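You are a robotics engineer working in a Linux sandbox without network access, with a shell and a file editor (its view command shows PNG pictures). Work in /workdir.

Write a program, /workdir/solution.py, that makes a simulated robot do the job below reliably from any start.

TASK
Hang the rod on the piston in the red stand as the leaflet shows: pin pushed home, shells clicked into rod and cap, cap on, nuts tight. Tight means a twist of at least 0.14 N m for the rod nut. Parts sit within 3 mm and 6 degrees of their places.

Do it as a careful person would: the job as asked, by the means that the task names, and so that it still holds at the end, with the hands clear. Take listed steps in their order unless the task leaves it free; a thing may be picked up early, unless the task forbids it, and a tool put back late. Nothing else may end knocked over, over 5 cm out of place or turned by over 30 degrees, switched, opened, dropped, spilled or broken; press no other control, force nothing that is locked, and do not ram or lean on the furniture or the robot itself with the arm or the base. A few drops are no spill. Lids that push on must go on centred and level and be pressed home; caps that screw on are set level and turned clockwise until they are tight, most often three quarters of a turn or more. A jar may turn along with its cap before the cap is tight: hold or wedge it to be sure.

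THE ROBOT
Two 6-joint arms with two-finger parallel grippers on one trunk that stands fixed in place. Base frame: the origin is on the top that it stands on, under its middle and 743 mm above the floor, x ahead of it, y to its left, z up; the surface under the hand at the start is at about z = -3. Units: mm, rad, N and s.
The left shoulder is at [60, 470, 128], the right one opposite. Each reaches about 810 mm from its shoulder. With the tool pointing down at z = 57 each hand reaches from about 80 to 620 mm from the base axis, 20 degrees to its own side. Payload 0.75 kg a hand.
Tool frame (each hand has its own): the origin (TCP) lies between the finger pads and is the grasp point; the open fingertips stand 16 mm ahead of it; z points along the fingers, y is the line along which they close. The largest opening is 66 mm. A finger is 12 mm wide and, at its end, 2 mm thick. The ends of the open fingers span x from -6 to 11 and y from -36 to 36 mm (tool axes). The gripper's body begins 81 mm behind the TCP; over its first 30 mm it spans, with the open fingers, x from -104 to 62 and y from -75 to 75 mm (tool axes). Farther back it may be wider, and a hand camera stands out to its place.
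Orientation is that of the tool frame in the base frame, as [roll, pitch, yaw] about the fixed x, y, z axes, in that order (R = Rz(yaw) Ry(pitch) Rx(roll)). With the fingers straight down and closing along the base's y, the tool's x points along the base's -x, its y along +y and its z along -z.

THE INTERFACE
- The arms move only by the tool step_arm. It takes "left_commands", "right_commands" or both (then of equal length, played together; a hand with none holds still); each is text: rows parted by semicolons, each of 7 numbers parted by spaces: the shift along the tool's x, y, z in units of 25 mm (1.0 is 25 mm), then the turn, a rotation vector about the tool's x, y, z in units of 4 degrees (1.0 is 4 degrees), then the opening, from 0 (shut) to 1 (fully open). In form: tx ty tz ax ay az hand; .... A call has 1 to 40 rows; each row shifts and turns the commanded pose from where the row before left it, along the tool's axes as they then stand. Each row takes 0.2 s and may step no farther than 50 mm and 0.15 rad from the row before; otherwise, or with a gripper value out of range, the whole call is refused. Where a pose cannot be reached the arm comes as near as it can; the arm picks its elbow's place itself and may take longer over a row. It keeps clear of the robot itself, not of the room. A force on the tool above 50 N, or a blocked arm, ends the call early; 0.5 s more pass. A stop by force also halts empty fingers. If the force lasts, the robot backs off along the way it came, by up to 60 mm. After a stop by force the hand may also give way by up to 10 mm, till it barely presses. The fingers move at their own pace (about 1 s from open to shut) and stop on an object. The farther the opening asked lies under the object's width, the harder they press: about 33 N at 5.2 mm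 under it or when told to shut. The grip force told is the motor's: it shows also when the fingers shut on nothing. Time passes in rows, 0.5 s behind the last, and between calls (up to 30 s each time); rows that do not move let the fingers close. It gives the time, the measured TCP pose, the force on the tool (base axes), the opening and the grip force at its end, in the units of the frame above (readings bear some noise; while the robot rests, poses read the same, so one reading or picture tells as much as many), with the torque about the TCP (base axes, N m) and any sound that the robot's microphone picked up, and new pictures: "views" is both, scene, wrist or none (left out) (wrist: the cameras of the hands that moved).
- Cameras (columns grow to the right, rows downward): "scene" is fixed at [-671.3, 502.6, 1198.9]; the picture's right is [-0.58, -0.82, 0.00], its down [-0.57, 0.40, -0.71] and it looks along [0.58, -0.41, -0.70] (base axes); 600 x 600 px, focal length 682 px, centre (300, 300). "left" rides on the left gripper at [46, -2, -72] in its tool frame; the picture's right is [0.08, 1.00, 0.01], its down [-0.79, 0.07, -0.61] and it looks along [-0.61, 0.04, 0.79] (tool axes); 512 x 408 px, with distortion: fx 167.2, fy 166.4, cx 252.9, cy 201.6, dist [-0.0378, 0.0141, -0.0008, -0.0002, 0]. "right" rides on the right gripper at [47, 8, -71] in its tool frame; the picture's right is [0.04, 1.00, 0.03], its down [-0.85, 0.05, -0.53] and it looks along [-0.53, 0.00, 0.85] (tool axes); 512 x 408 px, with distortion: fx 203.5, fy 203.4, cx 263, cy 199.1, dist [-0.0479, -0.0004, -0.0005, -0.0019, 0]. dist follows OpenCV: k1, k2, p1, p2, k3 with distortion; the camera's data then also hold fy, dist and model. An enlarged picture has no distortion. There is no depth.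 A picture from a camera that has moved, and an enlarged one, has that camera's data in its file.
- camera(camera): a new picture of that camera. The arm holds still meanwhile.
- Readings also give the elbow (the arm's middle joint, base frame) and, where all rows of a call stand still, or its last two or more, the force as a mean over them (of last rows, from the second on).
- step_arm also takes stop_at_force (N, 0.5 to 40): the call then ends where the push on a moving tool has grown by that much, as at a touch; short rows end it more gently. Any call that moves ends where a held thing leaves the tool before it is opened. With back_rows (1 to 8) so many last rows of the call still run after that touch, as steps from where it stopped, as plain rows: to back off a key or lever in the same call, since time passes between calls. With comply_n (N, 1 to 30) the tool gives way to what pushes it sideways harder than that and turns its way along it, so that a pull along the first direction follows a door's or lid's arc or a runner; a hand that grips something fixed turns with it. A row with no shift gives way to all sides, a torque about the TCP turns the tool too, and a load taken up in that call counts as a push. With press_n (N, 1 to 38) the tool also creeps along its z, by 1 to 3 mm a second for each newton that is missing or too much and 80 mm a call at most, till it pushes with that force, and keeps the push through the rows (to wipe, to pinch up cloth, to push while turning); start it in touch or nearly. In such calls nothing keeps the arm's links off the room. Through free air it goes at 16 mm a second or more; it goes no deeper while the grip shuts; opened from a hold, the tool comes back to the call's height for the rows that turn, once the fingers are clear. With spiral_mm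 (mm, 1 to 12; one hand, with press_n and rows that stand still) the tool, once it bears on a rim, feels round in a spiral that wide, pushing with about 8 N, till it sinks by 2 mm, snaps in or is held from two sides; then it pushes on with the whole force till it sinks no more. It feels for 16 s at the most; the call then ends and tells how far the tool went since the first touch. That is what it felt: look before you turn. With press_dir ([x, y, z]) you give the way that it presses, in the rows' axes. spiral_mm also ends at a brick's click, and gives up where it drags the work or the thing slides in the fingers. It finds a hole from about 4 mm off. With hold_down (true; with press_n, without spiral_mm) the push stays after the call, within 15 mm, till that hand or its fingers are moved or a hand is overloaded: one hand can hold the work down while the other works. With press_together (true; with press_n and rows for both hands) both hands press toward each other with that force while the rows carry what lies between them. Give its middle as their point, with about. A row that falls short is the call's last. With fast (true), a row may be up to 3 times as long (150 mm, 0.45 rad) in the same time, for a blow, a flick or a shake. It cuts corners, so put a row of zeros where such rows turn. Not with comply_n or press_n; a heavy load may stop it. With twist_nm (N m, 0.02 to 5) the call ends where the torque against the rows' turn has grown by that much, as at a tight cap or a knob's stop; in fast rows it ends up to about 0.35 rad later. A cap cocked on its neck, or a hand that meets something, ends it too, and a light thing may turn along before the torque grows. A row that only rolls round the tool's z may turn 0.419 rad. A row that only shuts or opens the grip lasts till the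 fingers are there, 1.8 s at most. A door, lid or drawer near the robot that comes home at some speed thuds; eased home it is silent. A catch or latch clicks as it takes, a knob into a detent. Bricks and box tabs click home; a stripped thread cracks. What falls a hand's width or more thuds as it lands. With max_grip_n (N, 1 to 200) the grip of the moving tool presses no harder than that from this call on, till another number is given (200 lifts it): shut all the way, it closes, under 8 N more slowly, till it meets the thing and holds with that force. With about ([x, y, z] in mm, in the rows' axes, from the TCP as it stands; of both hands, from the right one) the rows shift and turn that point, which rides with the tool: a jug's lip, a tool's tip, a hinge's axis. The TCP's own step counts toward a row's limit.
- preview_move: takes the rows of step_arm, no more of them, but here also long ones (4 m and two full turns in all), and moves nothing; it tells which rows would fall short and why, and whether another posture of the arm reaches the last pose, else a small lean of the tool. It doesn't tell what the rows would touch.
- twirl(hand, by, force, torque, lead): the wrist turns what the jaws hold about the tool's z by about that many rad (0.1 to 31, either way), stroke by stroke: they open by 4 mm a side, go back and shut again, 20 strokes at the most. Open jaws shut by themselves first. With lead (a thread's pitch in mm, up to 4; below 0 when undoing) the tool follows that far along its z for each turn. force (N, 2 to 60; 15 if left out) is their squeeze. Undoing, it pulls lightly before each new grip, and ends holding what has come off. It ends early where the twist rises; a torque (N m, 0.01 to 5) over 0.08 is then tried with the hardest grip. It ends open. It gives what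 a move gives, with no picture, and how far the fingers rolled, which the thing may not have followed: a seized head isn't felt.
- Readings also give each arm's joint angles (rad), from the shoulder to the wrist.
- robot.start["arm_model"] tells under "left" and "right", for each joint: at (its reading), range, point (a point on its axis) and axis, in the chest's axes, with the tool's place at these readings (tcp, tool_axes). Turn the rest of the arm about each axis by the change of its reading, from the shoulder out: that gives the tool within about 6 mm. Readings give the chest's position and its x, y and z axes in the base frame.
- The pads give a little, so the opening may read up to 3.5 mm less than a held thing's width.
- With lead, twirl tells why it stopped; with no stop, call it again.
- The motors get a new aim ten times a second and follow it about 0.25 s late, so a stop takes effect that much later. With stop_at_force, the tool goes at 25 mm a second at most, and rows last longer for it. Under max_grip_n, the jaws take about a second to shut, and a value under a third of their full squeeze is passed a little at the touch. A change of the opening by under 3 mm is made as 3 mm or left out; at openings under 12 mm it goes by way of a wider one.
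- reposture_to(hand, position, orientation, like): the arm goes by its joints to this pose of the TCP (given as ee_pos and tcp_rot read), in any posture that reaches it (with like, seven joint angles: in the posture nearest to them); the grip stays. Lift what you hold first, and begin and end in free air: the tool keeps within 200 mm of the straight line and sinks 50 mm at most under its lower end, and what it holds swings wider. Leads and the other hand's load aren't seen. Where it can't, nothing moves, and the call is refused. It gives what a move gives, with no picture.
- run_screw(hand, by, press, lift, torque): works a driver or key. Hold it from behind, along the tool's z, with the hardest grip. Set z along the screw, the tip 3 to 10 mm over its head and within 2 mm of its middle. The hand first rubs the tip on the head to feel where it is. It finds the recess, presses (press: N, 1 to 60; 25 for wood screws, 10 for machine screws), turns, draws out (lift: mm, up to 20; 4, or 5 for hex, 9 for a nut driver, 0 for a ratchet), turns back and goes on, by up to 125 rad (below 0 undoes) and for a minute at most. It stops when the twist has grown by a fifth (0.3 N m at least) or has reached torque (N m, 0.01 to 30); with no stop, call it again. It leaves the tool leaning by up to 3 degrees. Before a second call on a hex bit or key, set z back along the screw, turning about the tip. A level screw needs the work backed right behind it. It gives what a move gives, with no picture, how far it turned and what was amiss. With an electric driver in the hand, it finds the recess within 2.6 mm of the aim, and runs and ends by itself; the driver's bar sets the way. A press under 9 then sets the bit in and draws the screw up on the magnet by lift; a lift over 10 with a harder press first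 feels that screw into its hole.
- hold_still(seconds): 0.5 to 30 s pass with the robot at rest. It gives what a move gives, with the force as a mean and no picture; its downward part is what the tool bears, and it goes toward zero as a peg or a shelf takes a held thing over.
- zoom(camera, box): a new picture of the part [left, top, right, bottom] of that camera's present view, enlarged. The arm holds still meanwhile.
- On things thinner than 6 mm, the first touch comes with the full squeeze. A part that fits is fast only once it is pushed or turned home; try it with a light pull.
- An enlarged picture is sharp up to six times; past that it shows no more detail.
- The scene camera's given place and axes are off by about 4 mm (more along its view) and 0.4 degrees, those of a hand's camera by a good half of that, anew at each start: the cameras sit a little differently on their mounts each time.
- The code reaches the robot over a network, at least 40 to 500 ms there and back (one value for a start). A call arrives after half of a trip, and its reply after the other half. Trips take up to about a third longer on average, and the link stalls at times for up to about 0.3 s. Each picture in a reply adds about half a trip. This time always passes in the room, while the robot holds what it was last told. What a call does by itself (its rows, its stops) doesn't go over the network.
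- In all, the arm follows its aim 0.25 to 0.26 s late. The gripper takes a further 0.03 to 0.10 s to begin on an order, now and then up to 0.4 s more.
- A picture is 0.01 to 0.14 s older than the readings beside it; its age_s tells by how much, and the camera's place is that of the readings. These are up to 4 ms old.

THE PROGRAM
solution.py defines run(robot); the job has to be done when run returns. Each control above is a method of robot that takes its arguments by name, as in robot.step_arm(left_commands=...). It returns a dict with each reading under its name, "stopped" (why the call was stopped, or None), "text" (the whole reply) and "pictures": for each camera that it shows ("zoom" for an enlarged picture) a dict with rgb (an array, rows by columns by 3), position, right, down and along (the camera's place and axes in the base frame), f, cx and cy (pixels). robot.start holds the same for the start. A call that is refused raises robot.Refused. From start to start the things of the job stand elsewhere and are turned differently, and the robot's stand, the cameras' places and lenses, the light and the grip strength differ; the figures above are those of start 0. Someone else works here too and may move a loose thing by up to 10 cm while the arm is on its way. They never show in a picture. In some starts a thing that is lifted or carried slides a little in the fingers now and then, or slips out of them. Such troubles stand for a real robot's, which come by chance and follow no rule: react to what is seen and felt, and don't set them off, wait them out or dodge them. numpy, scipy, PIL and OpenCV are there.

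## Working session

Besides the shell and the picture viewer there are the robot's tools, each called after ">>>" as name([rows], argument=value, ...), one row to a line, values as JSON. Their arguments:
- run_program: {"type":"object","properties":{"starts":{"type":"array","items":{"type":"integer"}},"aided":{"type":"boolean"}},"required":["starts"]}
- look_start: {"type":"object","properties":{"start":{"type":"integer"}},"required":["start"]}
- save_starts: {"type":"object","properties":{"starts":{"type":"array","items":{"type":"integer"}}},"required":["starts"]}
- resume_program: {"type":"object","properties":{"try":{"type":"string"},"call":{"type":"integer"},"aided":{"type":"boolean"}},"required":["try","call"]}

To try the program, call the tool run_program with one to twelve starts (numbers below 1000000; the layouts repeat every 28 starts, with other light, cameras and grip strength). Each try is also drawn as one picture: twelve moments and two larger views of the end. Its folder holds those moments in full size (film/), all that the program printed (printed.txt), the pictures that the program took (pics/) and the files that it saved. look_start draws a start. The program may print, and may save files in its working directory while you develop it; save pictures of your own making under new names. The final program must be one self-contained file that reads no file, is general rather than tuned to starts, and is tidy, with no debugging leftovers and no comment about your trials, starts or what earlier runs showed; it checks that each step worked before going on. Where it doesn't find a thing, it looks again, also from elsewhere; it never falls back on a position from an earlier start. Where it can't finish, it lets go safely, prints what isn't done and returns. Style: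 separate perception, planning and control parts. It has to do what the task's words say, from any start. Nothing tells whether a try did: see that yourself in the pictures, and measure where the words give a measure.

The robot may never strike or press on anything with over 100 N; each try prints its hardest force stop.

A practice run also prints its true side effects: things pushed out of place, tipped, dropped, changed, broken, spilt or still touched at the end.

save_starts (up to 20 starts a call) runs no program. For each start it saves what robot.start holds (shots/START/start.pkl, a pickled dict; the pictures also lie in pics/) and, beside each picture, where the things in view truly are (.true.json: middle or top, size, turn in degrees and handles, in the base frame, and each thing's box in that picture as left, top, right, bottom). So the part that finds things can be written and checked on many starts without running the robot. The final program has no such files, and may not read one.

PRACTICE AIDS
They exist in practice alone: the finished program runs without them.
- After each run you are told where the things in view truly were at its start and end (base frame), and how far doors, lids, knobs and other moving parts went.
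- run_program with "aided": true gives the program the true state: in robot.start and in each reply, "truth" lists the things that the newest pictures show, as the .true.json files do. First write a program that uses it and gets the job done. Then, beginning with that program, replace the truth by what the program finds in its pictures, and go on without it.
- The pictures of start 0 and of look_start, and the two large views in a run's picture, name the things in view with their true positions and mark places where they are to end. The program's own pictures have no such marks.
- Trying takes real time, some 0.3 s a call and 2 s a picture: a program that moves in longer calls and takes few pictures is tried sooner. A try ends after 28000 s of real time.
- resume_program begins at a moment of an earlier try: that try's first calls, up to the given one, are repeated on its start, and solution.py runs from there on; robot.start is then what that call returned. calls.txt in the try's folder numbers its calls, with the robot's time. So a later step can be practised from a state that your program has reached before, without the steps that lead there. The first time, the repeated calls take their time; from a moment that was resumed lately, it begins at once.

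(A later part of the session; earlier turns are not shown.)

```bash
cd /workdir; cat src/24_planner.py src/31_hand.py src/12_edges.py
```

```text
Goal = namedtuple('Goal', 'path bases')  # the poses that a part passes on its way in, and what it may touch
Move = namedtuple('Move', 'cost arm grasp path q')  # path: the part's poses; q: the joints where the move begins


def cheapest(moves, count=1):
    return sorted((move for move in moves if move.q is not None), key=lambda move: move.cost)[:count]


def total(moves):
    return sum(move.cost for move in moves) if moves else np.inf


def from_above(T, height, bases=()):
    return Goal([raised(T, height), raised(T, height / 2), T], list(bases))


class Planner:
    """Chooses hands and grasps. A plan is a list of moves; it is empty when there is no way."""

    STANDOFF = 60  # mm from which a hand comes straight at a part
    GAP = 6  # mm between each open finger and the part
    FAIR = 14  # the cost of a plan that needs no alternative

    def __init__(self, cell):
        self.cell = cell
        self.random = np.random.default_rng(2)

    @staticmethod
    def lowest(tool, grasp):
        """The height of the fingers' lowest point."""
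        return placed(tool, finger_balls(grasp.width))[:, 2].min()

    def takes(self, arm, part, grasps):
        """The ways to pick a part up, best first. A part that is in a hand already stays as it is."""
        if self.cell.holder(part):
            return [Move(0., arm, grasp, [], arm.q) for grasp in grasps
                    if arm.held is part and np.allclose(grasp.T, arm.grasp.T)]
        space, moves = self.cell.space(arm, [part], alone=True), []
        floor = apply(part.T, part.shape.edges[:, 0])[:, 2].min()
        for grasp in grasps:
            T = part.T @ grasp.T
            if T[2, 2] < -0.5 and self.lowest(T, grasp) > floor - 1:
                poses = [backed(T, self.STANDOFF), backed(T, 15), T, raised(T, self.STANDOFF)]
                cost, q = space.gripping(grasp.width + 2 * self.GAP).rate(poses)
                moves.append(Move(cost + grasp.cost + 3 * abs(T[2, 1]), arm, grasp, [part.T], q))
        return cheapest(moves, None)

    def puts(self, arm, part, grasps, goal):
        """For each grasp the best way to bring a part to its goal, best first."""
        space, moves = self.cell.space(arm, goal.bases, alone=True, without=part), []
        for grasp in grasps:
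            loaded = space.gripping(grasp.width + self.GAP, apply(inv(grasp.T), part.outline))
            options = []
            for path in (np.array(goal.path) @ twin for twin in part.twins):
                tools = list(path @ grasp.T)
                if tools[-1][2, 2] < 0 and self.lowest(tools[-1], grasp) > self.cell.bench.z - 1:
                    cost, q = loaded.rate(tools + [backed(tools[-1], 25)])
                    options.append(Move(cost + grasp.cost, arm, grasp, path, q))
            moves += [best._replace(grasp=grasp._replace(T=twin @ grasp.T), path=best.path @ inv(twin))
                      for best in cheapest(options) for twin in part.twins]
        return cheapest(moves, None)

    def put_cost(self, part, goal):
        """How hard it is for the better hand to fit a part, however it came by it."""
        return min(total(self.puts(arm, part, fitting_grasps(part), goal)[:1]) for arm in self.cell.arms)

    def poke(self, poses, way, width, touching):
        """The best way for either hand to press with its fingertips in one of some (cost, tool pose)."""
        moves = []
        for arm in self.cell.arms:
            space = self.cell.space(arm, touching, alone=True).gripping(width)
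            for extra, T in poses:
                path = [shift(way) @ T, T]
                cost, q = space.rate([backed(path[0], 15), *path])
                moves.append(Move(cost + extra + 0.002 * gap(arm.pose(), T)[0], arm, None, path, q))
        return cheapest(moves)

    def stroke(self, arms, nut, touching):
        """The grip from which one of some hands can turn a nut farthest."""
        moves = []
        for arm, grasp in itertools.product(arms, fitting_grasps(nut)):
            space = self.cell.space(arm, touching, alone=True).gripping(grasp.width)
            path = [nut.T @ turn(2, -angle * DEG) for angle in range(0, 720, 15)]
            rated = [space.rate([raised(T, 18) @ grasp.T, T @ grasp.T]) for T in path[:24]] * 2
            for first in (i for i in range(0, 24, 4) if rated[i][1] is not None):
                last = first
                while last < first + 20 and rated[last + 1][0] < self.FAIR and norm(rated[last + 1][1] - rated[last][1]) < 0.8:
                    last += 1
                cost = np.mean([cost for cost, _ in rated[first:last + 1]]) + rated[first][0] + 60 / (last - first + 0.1)
                moves.append(Move(cost + grasp.cost, arm, grasp, path[first:last + 1], rated[first][1]))
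        return cheapest(moves)

    def delivery(self, part, goal, grasps=None):
        """The best way to bring a part to its goal, with one hand if that is good enough."""
        grasps = grasps or fitting_grasps(part)
        plan = self.direct(part, grasps, goal)
        if total(plan) < self.FAIR or part.name in ('shell', 'nut'):
            return plan
        return min(plan, self.passed(part, grasps, goal), key=total)

    def direct(self, part, grasps, goal):
        """The best (take, put) for one hand alone."""
        plans = []
        for arm in self.cell.arms:
            puts = self.puts(arm, part, grasps, goal)
            plans += [[take, put] for take in self.takes(arm, part, [put.grasp for put in puts])
                      for put in puts if put.grasp is take.grasp]
        return min(plans, key=total, default=[])

    def passed(self, part, grasps, goal):
        """The best (take, give, receive, put) with a pass from hand to hand."""
        pairs = []
        for giver, taker in itertools.permutations(self.cell.arms):
            takes = self.takes(giver, part, [giver.grasp] if giver.held else all_round(part, lifting_grasps(part)))[:12]
            puts = self.puts(taker, part, grasps, goal) if takes else []
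            for take, put in itertools.product(takes, puts[::len(puts) // 100 * 2 + 1]):
                room = self.room_between(take, put)
                if room > 4:
                    pairs.append((take.cost + put.cost + 6 * np.exp(-room / 5), take, put))
        pairs.sort(key=lambda pair: pair[0])
        meetings = ((take, self.meeting(part, take, put), put) for _, take, put in pairs[:40])
        return min(itertools.islice(([take, *meeting, put] for take, meeting, put in meetings if meeting), 8),
                   key=total, default=[])

    def room_between(self, *moves):
        """Clearance between two hands on one part."""
        return ball_clearance(*[placed(m.grasp.T, np.vstack([hand_balls(m.arm.cal.seat()),
                                                             finger_balls(m.grasp.width + self.GAP)])) for m in moves])

    def meeting(self, part, give, receive):
        """Where two hands with their grasps on a part can best meet, low over the bare bench: (give, receive)."""
        spaces = [self.cell.space(m.arm, alone=True, without=part).gripping(
            m.grasp.width + 2 * self.GAP, apply(inv(m.grasp.T), part.outline)) for m in (give, receive)]
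        directions = [m.grasp.T[:3, 2] for m in (give, receive)]
        places = self.random.uniform((120, -200, 110), (450, 200, 330), (300, 3))
        options = []
        for place, room in zip(places, self.cell.room(places, part)):
            wanted = [unit(unit(place - m.arm.kin.shoulder) - 0.8 * EZ + 0.5 * self.random.standard_normal(3))
                      for m in (give, receive)]
            spin = self.random.standard_normal(3)
            T = pose(Rotation.align_vectors([*wanted, spin], [*directions, EX], [1, 1, 0.05])[0].as_matrix(), place)
            T = T @ shift(-part.shape.middle)
            options.append((sum(s.least_strain(T @ m.grasp.T) for s, m in zip(spaces, (give, receive)))
                            + place[2] / 200 + np.interp(room, [0, 60], [1, 0]), T))
        for cost, T in sorted(options, key=lambda option: option[0])[:40]:
            rated = [s.rate([backed(T @ m.grasp.T, d) for d in order])
                     for s, m, order in zip(spaces, (give, receive), ((0, self.STANDOFF), (self.STANDOFF, 0)))]
            if all(q is not None and s.clearance(q) > 25 for s, (_, q) in zip(spaces, rated)):
                links = [s.body(q)[1] for s, (_, q) in zip(spaces, rated)]
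                if ball_clearance(*links) > 60:
                    return [m._replace(cost=cost / 2, path=[T], q=q) for m, (_, q) in zip((give, receive), rated)]
        return []

    def best_take(self, part, grasps):
        return cheapest(sum((self.takes(arm, part, all_round(part, grasps)) for arm in self.cell.arms), []))

    def righting(self, part):
        """The best way to pick a part up so that it can be put on its usual side."""
        return self.best_take(part, [grasp for grasp in lifting_grasps(part) if (part.rests[0] @ grasp.T)[2, 2] < -0.5])

    def detour(self, part, cost_onward):
        """The best way to put a part down on the bare bench, so that the job can go on from there.

        A part that cannot be put on its usual side at once is put on the next one. Returns (cost, plan).
        """
        places = self.random.uniform((60, -380, 0), (480, 380, 0), (400, 3)) + self.cell.bench.z * EZ
        places = places[self.cell.room(places, part) > part.extent / 2 + 15][:40]
        places = sorted(places, key=lambda place: abs(place[1]) + 0.3 * norm(place - part.middle()))
        for rest in part.rests[:2]:
            poses = [pose(rot(2, self.random.uniform(-np.pi, np.pi)), place) @ part.lying(rest) for place in places]
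            plans = (self.delivery(part, from_above(T, 40), fitting_grasps(part) + lifting_grasps(part)) for T in poses)
            options = []
            for plan in itertools.islice(filter(None, plans), 12):
                with self.cell.supposing(part, plan[-1].path[-1]):
                    onward = cost_onward() if rest is part.rests[0] else self.FAIR + total(self.righting(part))
                options.append((max(total(plan), onward), plan))
                if sum(cost < self.FAIR for cost, _ in options) == 3:
                    break
            if options:
                return min(options, key=lambda option: option[0])
        return np.inf, []
class Arm(Servo):
    """An arm that moves its tool to true poses, and what it holds."""

    def __init__(self, link, hand):
        super().__init__(link, hand)
        self.lens = View(link.readings['pictures'][hand])
        self.cal = Calibration(self.kin, inv(self.kin.fk(self.q)) @ self.lens.told)
        self.home = np.array([0, -0.35, 1.45, 0, 1.85, 0])
        self.held, self.grasp, self.hold = None, None, None  # hold: the held part's pose in the tool's frame
        self.trail = []  # the poses through which the held part can be drawn back

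    def pose(self):
        return self.cal.tool(self.q)

    def camera(self):
        return self.pose() @ self.cal.seat()

    def line(self, T, step):
        """Joint readings along the straight way to a pose, in steps of so many mm."""
        start, bend = self.pose(), np.sign(self.q[4] + self.cal.error(self.q)[4])
        length, angle = gap(start, T)
        count = int(max(length, angle * 150) / step) + 1
        path = [self.cal.reading(between(start, T, (i + 1) / count), bend, 0.01) for i in range(count)]
        if any(q is None for q in path) or np.abs(np.diff([self.q, *path], axis=0)).max() > 0.6:
            raise Failed(f'the {self.hand} arm cannot move straight there')
        return path

    def slide(self, T, step=8):
        self.follow(self.line(T, step))

    def settle(self, T, point=TIP, loose=EZ, tolerance=0.35, tries=9):
        """Nudges the arm until a point of the tool is where pose T has it; the loose direction matters less."""
        for attempt in range(tries):
            now = self.pose()
            error, angle = apply(T, point) - apply(now, point), gap(now, T)[1]
            if max(norm(error - 0.6 * loose * (error @ loose)) / tolerance, angle / 0.01) < 1 + attempt / 8:
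                return
            move = np.zeros(6) if angle < 0.008 else self.line(T, 1000)[-1] - self.q
            move[3:] *= abs(move[3:]) > 0.003
            J = self.kin.jacobian(self.q + self.cal.error(self.q), point)[:3]
            move[:3] = np.linalg.solve(J[:, :3], error - J[:, 3:] @ move[3:])
            move[:3] *= abs(move[:3]) * norm(J[:, :3].T) > tolerance / 2
            self.follow([self.q + move], rest=0)

    def push(self, T, direction, force, point=TIP, guided=False, done=lambda: False):
        """Feeds the tool along a direction toward pose T, as long as this force brings it on.

        It steers for its line, unless it is guided by what it pushes. Returns how many mm are
        still missing. The arm is left pressing.
        """
        def error():
            return apply(T, point) - apply(self.pose(), point)

        stalls, steer = 0, np.zeros(3)
        for _ in range(70):
            missing = error() @ direction
            if missing < 0.4 or stalls == 2 or done():
                break
            advance = min(missing, 2. if self.effort else 3.)
            aim = shift((advance - missing) * direction) @ T
            if guided and self.effort:
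                aim = between(aim, shift(advance * direction) @ self.pose(), 0.4)
            else:
                steer = np.clip(0.9 * steer + 0.35 * (error() - missing * direction), -2, 2)
            lead = self.give(self.q, direction, point)
            spring = self.kin.jacobian(self.q, point)[:3] @ lead
            softness, swerve = spring @ direction, norm(np.cross(spring, direction)) + 0.01
            commands = self.commands(self.line(shift(steer) @ aim, 2.1))
            self.send([command + self.effort * lead for command in commands], rest=int(self.effort > 0))
            gained = missing - error() @ direction
            if gained > advance + 1.5:
                self.effort = max(self.effort - (gained - advance) / softness / 2, 0)
            elif gained < 0.4 * advance:
                stalls += self.effort >= force and gained < 0.3
                more = min(0.4 * self.effort + 1.5, max(missing, 5) / softness, 2.5 / swerve)
                self.effort = min(self.effort + more, force)
        return error() @ direction

    def relax(self):
        """Stops pressing."""
        self.effort = 0.
        self.send(np.linspace(self.command, self.q - self.sag(self.q), 4)[1:])

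    def set_fingers(self, width):
        opening = float(np.clip(width / MAX_WIDTH, 0, 1))
        if opening != self.opening:
            self.opening = opening
            self.send([], rest=3)

    def carry(self, part, T=None):
        """Notes that the fingers hold a part that has pose T, or nothing."""
        self.held, self.hold = part, part and inv(self.pose()) @ T
        self.load = (part.weight, apply(self.hold, part.balance)) if part else (0., np.zeros(3))

    def feels(self, grasp):
        """Whether the shut fingers stand as far apart as a grasp needs."""
        return max(grasp.width - 3.5, 0.3 * grasp.width) < self.width < grasp.width + 0.6

    def hover(self, T, nose, direction):
        """Moves the held part to pose T, most exactly at its nose and across a direction."""
        self.trail = self.trail or [self.pose()]
        if gap(self.pose() @ self.hold, T)[0] > 2:
            self.slide(T @ inv(self.hold), 5)
        self.settle(T @ inv(self.hold), apply(self.hold, nose), direction)

    def feed(self, T, nose, direction, force, guided=False):
        """Pushes the held part toward pose T. Returns how many mm are missing."""
        self.trail.append(self.pose())
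        return self.push(T @ inv(self.hold), direction, force, apply(self.hold, nose), guided)
FAINT, CLEAR, SURE = 0.2, 0.26, 0.45  # scores of a fit that may be right, can be used, and leaves no doubt


class EdgeSearch:
    """Contours that a view shows near a body's edges, and how those edges move with the body's pose."""

    def __init__(self, fit, index):
        view, T = fit.views[index], fit.T
        points, tangents = fit.shape.seen(view, T)
        self.index, self.points, self.count = index, points, len(points)
        if not self.count:
            return
        arms = (points - fit.pivot) * fit.size
        world = apply(T, fit.pivot + arms)
        self.uv = view.project(world)
        lens = np.stack([view.project(world + 0.01 * axis) - self.uv for axis in T[:3, :3].T], axis=2) / 0.01
        along = np.einsum('nij,nj->ni', lens, tangents)
        self.normals = unit(along) @ np.array([[0, 1], [-1, 0]])
        across = np.einsum('ni,nij->nj', self.normals, lens)
        self.J = np.column_stack([across, np.cross(arms, across), np.sum(arms * across, axis=1)])
        self.pixel = np.median(view.pixel_size(world))
        self.length = np.minimum(norm(along) * self.pixel, 1)
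        reach = 2.5 * norm(self.J @ fit.doubt).mean() + (0.4 + 2.5 * fit.slack) / self.pixel
        self.find_contours(view, int(np.clip(reach, 3, 70)) + 2)

    def find_contours(self, view, reach):
        """Keeps the four best contours across each edge point: their offsets in pixels and their strengths."""
        steps = np.arange(-reach, reach + 1)
        grid = (self.uv[:, None] + steps[:, None] * self.normals[:, None]).astype(np.float32)
        field = cv2.remap(view.contours(), grid, None, cv2.INTER_LINEAR)
        u, v = self.normals.T[..., None]
        profile = np.sqrt(np.maximum(field[..., 0] * (u * u - v * v) + field[..., 1] * 2 * u * v, 0))
        a, b, c = profile[:, :-2], profile[:, 1:-1], profile[:, 2:]
        peaks = np.where((b > a) & (b >= c), b, 0)
        best = np.argsort(-peaks * np.exp(-(steps[1:-1] / reach) ** 2), axis=1)[:, :4]
        offsets = steps[1:-1] + np.clip((c - a) / np.maximum(4 * b - 2 * a - 2 * c, 1e-6), -0.5, 0.5)
        self.offsets, peaks = np.take_along_axis(offsets, best, 1), np.take_along_axis(peaks, best, 1)
        self.strengths = peaks ** 2 / (peaks ** 2 + 1) * (0.6 + 0.4 * peaks / (peaks + 4))

    def support(self, moves, width):
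        """How well each contour suits edges moved by so many pixels."""
        return self.strengths * np.exp(-0.5 * ((self.offsets - moves[..., None]) / width) ** 2)

    def rate(self, moves, width):
        """Summed support for many sets of moves."""
        table = self.support(np.arange(-80, 81)[:, None], max(width / self.pixel, 1)).max(-1) * self.length
        rows = np.clip(moves + 80.5, 0, 160).astype(int)
        return table[rows, np.arange(self.count)].sum(1)


class Fit:
    """The pose at which a body's edges lie on the contours of some views.

    The spread gives the doubt in the first guess: three shifts and three turns, along the body's
    axes and about a pivot, and its size. Each view may itself be off by slack mm; the views come
    back set right. The score is the share of the edges that were found.
    """

    def __init__(self, shape, views, T, spread, slack=0.3, pivot=None):
        self.shape, self.views, self.slack = shape, list(views), slack
        self.pivot = shape.middle if pivot is None else np.asarray(pivot, float)
        self.spread = np.r_[spread, 1e-5][:7]
        self.x, self.doubt, self.slides = np.zeros(7), np.diag(self.spread), np.zeros((len(views), 2))
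        self.T, self.size, self.score, self.count = T, 1., 0., 0
        for stage in (self.explore, self.explore, self.register, self.refine, self.refine):
            searches = [EdgeSearch(self, index) for index in range(len(views))]
            self.searches = [s for s in searches if s.count >= 8]
            if not self.searches:
                return
            self.x = self.x + stage()
            self.T = T @ shift(self.pivot) @ twist(self.x) @ shift(-self.pivot)
            self.size = 1 + self.x[6]

    def explore(self):
        """Random search that closes in on the best supported pose."""
        random = np.random.default_rng(0)
        mean, root, length = np.zeros(7), self.doubt, sum(s.length.sum() for s in self.searches)
        for _ in range(4):
            trials = mean + random.standard_normal((300, 7)) @ root.T
            width = max(0.3 * np.mean([norm(s.J @ root).mean() * s.pixel for s in self.searches]), self.slack)
            merit = sum(s.rate(trials @ s.J.T, width) for s in self.searches) / length
            best = trials[np.argsort(0.004 * norm((self.x + trials) / self.spread) ** 2 - merit)[:20]]
            mean = np.average(best, axis=0, weights=1 / np.arange(1, 21))
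            root = np.linalg.cholesky(np.cov(best.T) * 0.8 + root @ root.T * 0.06)
        self.doubt = np.linalg.cholesky(root @ root.T + self.doubt @ self.doubt.T * 0.04)
        return mean

    def register(self):
        """Slides each view on its own to where it suits the body best."""
        grid = np.mgrid[-2.5:2.6:0.25, -2.5:2.6:0.25].reshape(2, -1).T
        for s in self.searches:
            slides = grid * self.slack / s.pixel
            merit = s.rate(slides @ s.normals.T, 0.3) / s.length.sum() - 0.006 * norm(grid) ** 2
            self.slide(s.index, slides[np.argmax(merit)])
        return np.zeros(7)

    def slide(self, index, pixels):
        self.views[index] = self.views[index].slid(pixels)
        self.slides[index] += pixels

    def seen_by(self, index):
        """The body's pose if one of the views was right all along."""
        view = self.views[index]
        return shift(view.T[:3, :2] @ view.offset * view.pixel_size(apply(self.T, self.pivot))) @ self.T

    def refine(self):
        """Least squares on the nearest contours."""
        so_far = np.concatenate([self.x] + [self.slides[s.index] for s in self.searches])
        n = len(so_far)
        prior = 1 / np.r_[self.spread, np.repeat([self.slack / s.pixel for s in self.searches], 2)] ** 2
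        step = np.zeros(n)
        for width in (2.5, 2.5, 1.8, 1.3, 1, 1):
            H, g, found = np.diag(prior), -prior * so_far, 0
            for i, s in enumerate(self.searches):
                J = np.pad(s.J, ((0, 0), (0, n - 7)))
                J[:, 7 + 2 * i:9 + 2 * i] = s.normals
                noise = np.hypot(0.6, 0.12 / s.pixel)
                support = s.support(J @ step, width * noise)
                offsets = s.offsets[np.arange(s.count), support.argmax(1)]
                s.found = support.max(1) * s.length
                weighted = J.T * s.found * min(1, 60 / s.count) / noise ** 2
                H, g, found = H + weighted @ J, g + weighted @ offsets, found + s.found.sum()
            step = np.linalg.solve(H, g)
        for s, pixels in zip(self.searches, step[7:].reshape(-1, 2)):
            self.slide(s.index, pixels)
        self.count = sum(s.length.sum() for s in self.searches)
        self.score = found / self.count
        self.doubt = np.linalg.cholesky(np.linalg.inv(H)[:7, :7])
        return step[:7]
```

```bash
cd /workdir; cat src/11_shapes.py; sed -n 1,193p src/22_space.py
```

```text
def arc(radius, start=0, end=360, centre=(0, 0)):
    """Points on a circle between two angles in degrees."""
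    n = int(abs(end - start) / (15 if radius < 15 else 7.5))
    angles = np.linspace(start, end, n + 1)[:n if abs(end - start) == 360 else None] * DEG
    return list(radius * np.column_stack([np.cos(angles), np.sin(angles)]) + centre)


def hexagon(radius, centre=(0, 0)):
    return arc(radius, centre=centre)[2::4]


def oblong(u0, u1, v0, v1):
    return [(u0, v0), (u1, v0), (u1, v1), (u0, v1)]


def corners(low, high):
    return np.array(list(itertools.product(*zip(low, high))), float)


def mirrored(half):
    """An outline made of one half and its mirror image."""
    return half + [(-u, v) for u, v in half[::-1] if abs(u) > 1e-6]


def edge_points(a, b, left, right):
    """Rows of (point, direction, the normals of both faces) along an edge."""
    n = int(norm(b - a) / 2.017) + 1
    rows = np.tile([a, unit(b - a), left, right], (n, 1, 1))
    rows[:, 0] += np.outer((np.arange(n) + 0.5) / n, b - a)
    return rows


class Prism:
    """An outline with holes, drawn out along the x (0), y (1) or z (2) axis."""

    def __init__(self, axis, span, *loops):
        self.axes = np.roll(np.eye(3), -1 - axis, axis=0)
        loops = [np.array(loop, float) for loop in loops]
        self.low, self.high = np.r_[loops[0].min(0), min(span)], np.r_[loops[0].max(0), max(span)]
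        inside = np.zeros(((self.high - self.low)[1::-1] * 4).astype(int) + 6, np.uint8)
        cv2.fillPoly(inside, [np.round((loop - self.low[:2]) * 4 + 2).astype(np.int32) for loop in loops], 1)
        self.inside = grow(inside, -2)
        edges = []
        for i, loop in enumerate(loops):
            if (cv2.contourArea(loop.astype(np.float32), True) > 0) != (i == 0):
                loop = loop[::-1]
            below, above = (np.column_stack([loop, np.full(len(loop), z)]) for z in sorted(span))
            sides = unit(np.cross(below - np.roll(below, 1, axis=0), EZ))
            for j in range(len(loop)):
                edges += [edge_points(below[j - 1], below[j], sides[j], -EZ),
                          edge_points(above[j - 1], above[j], sides[j], EZ),
                          edge_points(below[j - 1], above[j - 1], sides[j - 1], sides[j])]
        self.edges = np.concatenate(edges) @ self.axes

    def blocks(self, points, eye):
        """Which points this solid hides from the eye."""
        points, eye = points @ self.axes.T, self.axes @ eye
        sight = eye - points + 1e-9
        ends = np.stack([self.low + 0.2 - points, self.high - 0.2 - points]) / sight
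        enter, leave = np.maximum(ends.min(0).max(1), 0), np.minimum(ends.max(0).min(1), 1)
        hit = enter < leave
        t = np.linspace(enter[hit], leave[hit], 24)[..., None]
        cells = ((points[hit, :2] + t * sight[hit, :2] - self.low[:2]) * 4 + 2.5).astype(int)
        hit[hit] = self.inside[cells[..., 1], cells[..., 0]].any(0)
        return hit


class Hull:
    """The convex solid round some points."""

    def __init__(self, points):
        hull = ConvexHull(points)
        self.planes = hull.equations
        normals = self.planes[:, :3]
        self.edges = np.concatenate([
            edge_points(*hull.points[np.delete(hull.simplices[i], k)], normals[i], normals[j])
            for (i, k), j in np.ndenumerate(hull.neighbors) if i < j and normals[i] @ normals[j] < 0.9999])

    def blocks(self, points, eye):
        near, far = (p @ self.planes[:, :3].T + self.planes[:, 3] + 0.2 for p in (points, eye))
        t = near / (near - far + 1e-9)
        return np.where(near > far, t, 0).max(1, initial=0) < np.where(near > far, 1, t).min(1, initial=1)


class Shape:
    """Solids that make up one body."""

    def __init__(self, *solids, size=1.):
        self.solids, self.size = solids, size
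        self.edges = np.concatenate([s.edges for s in solids])
        self.edges[:, 0] *= size
        self.crease = np.sum(self.edges[:, 2] * self.edges[:, 3], axis=1) < 0.8
        self.boxes = size * np.array([[s.edges[:, 0].min(0), s.edges[:, 0].max(0)] for s in solids])
        self.low, self.high = self.boxes[:, 0].min(0), self.boxes[:, 1].max(0)
        self.corners = corners(self.low, self.high)
        self.middle = (self.low + self.high) / 2

    def blocks(self, points, eye):
        return np.any([s.blocks(points / self.size, eye / self.size) for s in self.solids], axis=0)

    def facing(self, eye):
        """The creases that are turned toward the eye, and the outline that it sees."""
        facing = np.einsum('nij,nj->ni', self.edges[:, 2:], eye - self.edges[:, 0]) > 0
        return self.edges[np.where(self.crease, facing.any(1), facing[:, 0] != facing[:, 1])]

    def seen(self, view, T, most=400):
        """The edge points and their directions that a view shows of this body at pose T."""
        eye = apply(inv(T), view.T[:3, 3])
        edges = self.facing(eye)
        edges = edges[view.holds(view.project(apply(T, edges[:, 0])), 3)]
        edges = edges[::len(edges) // (2 * most) + 1]
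        edges = edges[~self.blocks(edges[:, 0], eye)]
        edges = edges[~view.hidden(apply(T, edges[:, 0]), self)]
        return edges[:, 0], edges[:, 1]
def block(T, low, high, radius=0.):
    """A box at pose T, widened by a radius round its own z."""
    middle = (np.array(low) + high) / 2
    return np.r_[inv(T @ shift(middle))[:3].ravel(), high - middle, radius]


def part_blocks(part):
    if part.name != 'leaflet':
        return [block(part.T, *box) for box in part.shape.boxes]
    (top, half, height), depth = part.shape.boxes[0, 1], part.shape.high[0]
    sheet = part.T @ turn(1, np.arctan2(top, height))
    return [block(sheet, (-4, -half - 4, 0), (12, half + 4, np.hypot(top, height) + 4)),
            block(part.T, (top / 2, -half, 0), (depth, half, height / 2)),
            block(part.T, (top * 0.8, -half, 0), (depth, half, height * 0.8)), block(part.T, *part.shape.boxes[1])]


def robot_blocks(foot, shoulders):
    """The mast, whose foot has the given pose, and the arms' bases."""
    blocks = [block(foot, (0, 0, -20), (0, 0, 45), 50), block(foot, (-29, -29, 0), (29, 29, 65), 5),
              block(foot, (0, 0, 0), (0, 0, 102), 32), block(foot @ MAST_POSE, (0, 0, 0), (0, 0, 800), 18)]
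    for x, y, _ in shoulders:
        at = shift([x, y, 0])
        blocks += [block(at, (-20, -7, 0), (12, 7, 84), 98), block(at, (0, 0, 0), (0, 0, 97), 92),
                   block(at, (0, 0, 0), (0, 0, 160), 55), block(at, (-200, -105, -20), (105, 105, 12))]
    return blocks


def block_distances(blocks, balls):
    """Clearance between each ball (x, y, z, radius) and each block."""
    frames = blocks[:, :12].reshape(-1, 4)
    d = np.abs(balls[:, :3] @ frames[:, :3].T + frames[:, 3]).reshape(len(balls), -1, 3) - blocks[:, 12:15]

    def join(a, b):
        return np.where((a > 0) & (b > 0), np.sqrt(a * a + b * b), np.maximum(a, b))
    return join(join(d[..., 0], d[..., 1]) - blocks[:, 15], d[..., 2]) - balls[:, 3:]


def ball_clearance(a, b):
    return np.min(cdist(a[:, :3], b[:, :3]) - a[:, 3:] - b[:, 3], initial=1000)


def placed(T, balls):
    return np.column_stack([apply(T, balls[:, :3]), balls[:, 3]])


def finger_balls(width):
    """Points on the fingers' edges, in the tool's frame."""
    z = np.array([15.35, 8, 0, -9, -19, -30, -42, -55])
    xs = [np.interp(z, [-50, -34, 15.35], x) for x in ([-27, -20.5, -1.6], [0, 0, 3.5], [28.5, 19, 8.5])]
    inner, outer = 0.1 * (15.35 - z), np.interp(z, [-55, -33, 15.35], [27.5, 24, 1.5])
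    lines = [(xs[0], inner), (xs[2], inner)] + [(x, outer) for x in xs]
    return np.vstack([np.column_stack([x, side * (width / 2 + y), z, (15.35 - z) / 25])
                      for side in (-1, 1) for x, y in lines])


def hand_balls(seat):
    """The gripper's rail, motor, camera bracket and camera, in the tool's frame."""
    return np.array([(x, y, -88, 20) for x in (-8, 8) for y in np.linspace(-64, 64, 7)]
                    + [(x, y, -99, 16) for x in (-26, 20) for y in (-35, 0, 35)]
                    + [(-22, 0, -115, 31), (0, 0, -118, 30), (-55, 0, -122, 23)]
                    + [(x, y, z, 23) for x, z in ((-78, -121), (-100, -112)) for y in (-9, 9)]
                    + [(*apply(seat, [0, 0, -11]), 16)])


def link_balls(points, T):
    """The wrist, the forearm and the upper arm."""
    shoulder, elbow, wrist = points[1:4]
    runs = ((wrist + T[:3, 2] * 50, wrist, [42] * 3), (wrist * 0.85 + elbow * 0.15, elbow, [38, 38, 32, 32, 32, 36, 50]),
            (elbow * 0.85 + shoulder * 0.15, elbow * 0.4 + shoulder * 0.6, [40] * 4))
    return np.vstack([np.column_stack([np.linspace(a, b, len(radii)), radii]) for a, b, radii in runs])


class Space:
    """What one arm has to keep clear of.

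    Only the fingers and the load may come up to the blocks that are there to be touched.
    """

    SWEEP = np.array([520, 520, 420, 220, 220, 120])  # mm that the hand moves per rad of each joint

    def __init__(self, arm, blocks, touched, balls):
        self.cal, self.kin, self.shunned = arm.cal, arm.kin, arm.shunned
        self.blocks, self.hard, self.balls = np.array(blocks + touched), len(blocks), balls
        self.guarded = np.array(robot_blocks(np.eye(4), [self.kin.shoulder]))
        self.hand, self.fingers, self.tips = hand_balls(arm.cal.seat()), None, None

    def gripping(self, width, load=()):
        """This space for fingers at some width, with the points of a load in the tool's frame."""
        space = copy.copy(self)
        space.fingers = finger_balls(width)
        space.tips = np.vstack([space.fingers, np.pad(np.reshape(load, (-1, 3)), ((0, 0), (0, 1)))])
        return space

    def body(self, q, true=True):
        """Balls that cover the hand, the links, and the fingers with their load."""
        T, points = self.cal.chain(q) if true else self.kin.chain(q)[:2]
        return placed(T, self.hand), link_balls(points, T), placed(T, self.tips if true else self.fingers)

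    def clearance(self, q):
        """The least room round the arm; the robot guards its own body by the uncorrected readings."""
        hand, links, tips = self.body(q)
        own = ball_clearance(np.vstack([hand, tips]), links[3:]) - 10
        return min(block_distances(self.blocks, np.vstack([hand, links[:-2]])).min(),
                   block_distances(self.blocks[:self.hard], tips).min(),
                   3 * block_distances(self.guarded, np.vstack(self.body(q, False)[::2])).min() - 6,
                   ball_clearance(np.vstack([hand, links, tips]), self.balls), 3 * own)

    def strain(self, q):
        """Cost of a posture: near the joints' ends, with a straight wrist, stretched out or unlucky before."""
        room = np.minimum(q - self.kin.low, self.kin.high - q)
        return (np.sum(np.maximum(1 - room / 0.25, 0)) * 2 + np.interp(abs(q[4]), [0.2, 0.25, 0.45], [99, 3, 0])
                + max(0.9 - q[2], 0) * 3 + 0.15 * abs(q[3]) + 0.05 * abs(q[5]) + 0.2 * (q[4] < 0)
                + sum(3 * np.exp(-norm(q - bad) / 0.4) for bad in self.shunned))

    def least_strain(self, T):
        postures = (self.kin.ik(T, bend) for bend in (1, -1))
        return min((self.strain(q) for q in postures if self.kin.within_limits(q)), default=np.inf)

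    def rate(self, poses):
        """Cost of passing through some tool poses in one posture, and the joints at the first."""
        best = np.inf, None
        for bend in (1, -1):
            joints = list(itertools.takewhile(lambda q: q is not None, (self.cal.reading(T, bend) for T in poses)))
            if len(joints) < len(poses) or np.abs(np.diff(joints, axis=0)).max(initial=0) > 0.8:
                continue
            cost = max(self.strain(q) for q in joints)
            if cost < best[0]:
                room = min(self.clearance(q) for q in joints)
                cost += 6 * np.exp(-room / 5) + 0.5 * np.exp(-room / 25) + 5 * max(-room, 0)
                if room > -4 and cost < best[0]:
                    best = cost, joints[0]
        return best

    def route(self, start, goal, margin=22):
        """Corners of a clear path through joint space; it needs less room close to its ends."""
        ends = [(q, self.clearance(q) - 3) for q in (start, goal)]

        def reach(a, b):
            """The farthest clear point on the way from a to b."""
            length, done, last = max(norm((b - a) * self.SWEEP), 1e-6), 0., a
            while True:
                q = b if done >= length else a + (b - a) * done / length
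                spare = self.clearance(q) - min([margin] + [c + 0.1 * norm((q - e) * self.SWEEP) for e, c in ends])
                if spare < 0:
                    return last
                if q is b:
                    return b
                done, last = done + max(spare, 7), q if abs(q[4]) > 0.2 else last

        corners_ = self.connect(start, goal, reach)
        route = [start]
        while len(corners_) > 1:
            skip = next(i for i in range(len(corners_) - 1, 0, -1) if i == 1 or reach(corners_[0], corners_[i]) is corners_[i])
            corners_ = corners_[skip:]
            route.append(corners_[0])
        return route

    def connect(self, start, goal, reach):
        """Grows a tree of clear moves from each end until the two meet."""
        if reach(start, goal) is goal:
            return [start, goal]
        random = np.random.default_rng(1)
        trees = [[start]], [[goal]]
        for attempt in range(240):
            near, far = trees[attempt % 2], trees[1 - attempt % 2]
            if attempt < 6:
                end = near[0][0]
                aim = self.cal.reading(shift(EZ * 50 * (1 + attempt // 2)) @ self.cal.tool(end), np.sign(end[4]))
            else:
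                aim = start + (goal - start) * random.random() - np.array([0, 0.5, 0.1, 0, 0, 0]) * random.random()
                aim = aim + random.standard_normal(6) * (0.1 + attempt / 200)
            if not self.kin.within_limits(aim, 0.1) or abs(aim[4]) < 0.2:
                continue
            grown = []
            for tree in (near, far):
                branch = min(tree, key=lambda path: norm((path[-1] - aim) * self.SWEEP))
                aim = reach(branch[-1], aim)
                grown.append(branch + [aim])
                tree.append(grown[-1])
            if grown[0][-1] is grown[1][-1]:
                path = grown[0] + grown[1][-2::-1]
                return path if path[0] is start else path[::-1]
        raise Failed(f'the {self.kin.hand} arm finds no clear way')


def eased(route):
    """Rows of joint angles along a route, slow at each corner."""
    rows = []
    for a, b in zip(route, route[1:]):
        count = int(max(norm((b - a) * Space.SWEEP) / 34, np.abs(b - a).max() / 0.1)) + 2
        t = np.linspace(0, 1, count + 1)[1:]
        rows += list(a + np.outer(0.35 * t + 0.65 * (1 - np.cos(np.pi * t)) / 2, b - a))
    return rows
```

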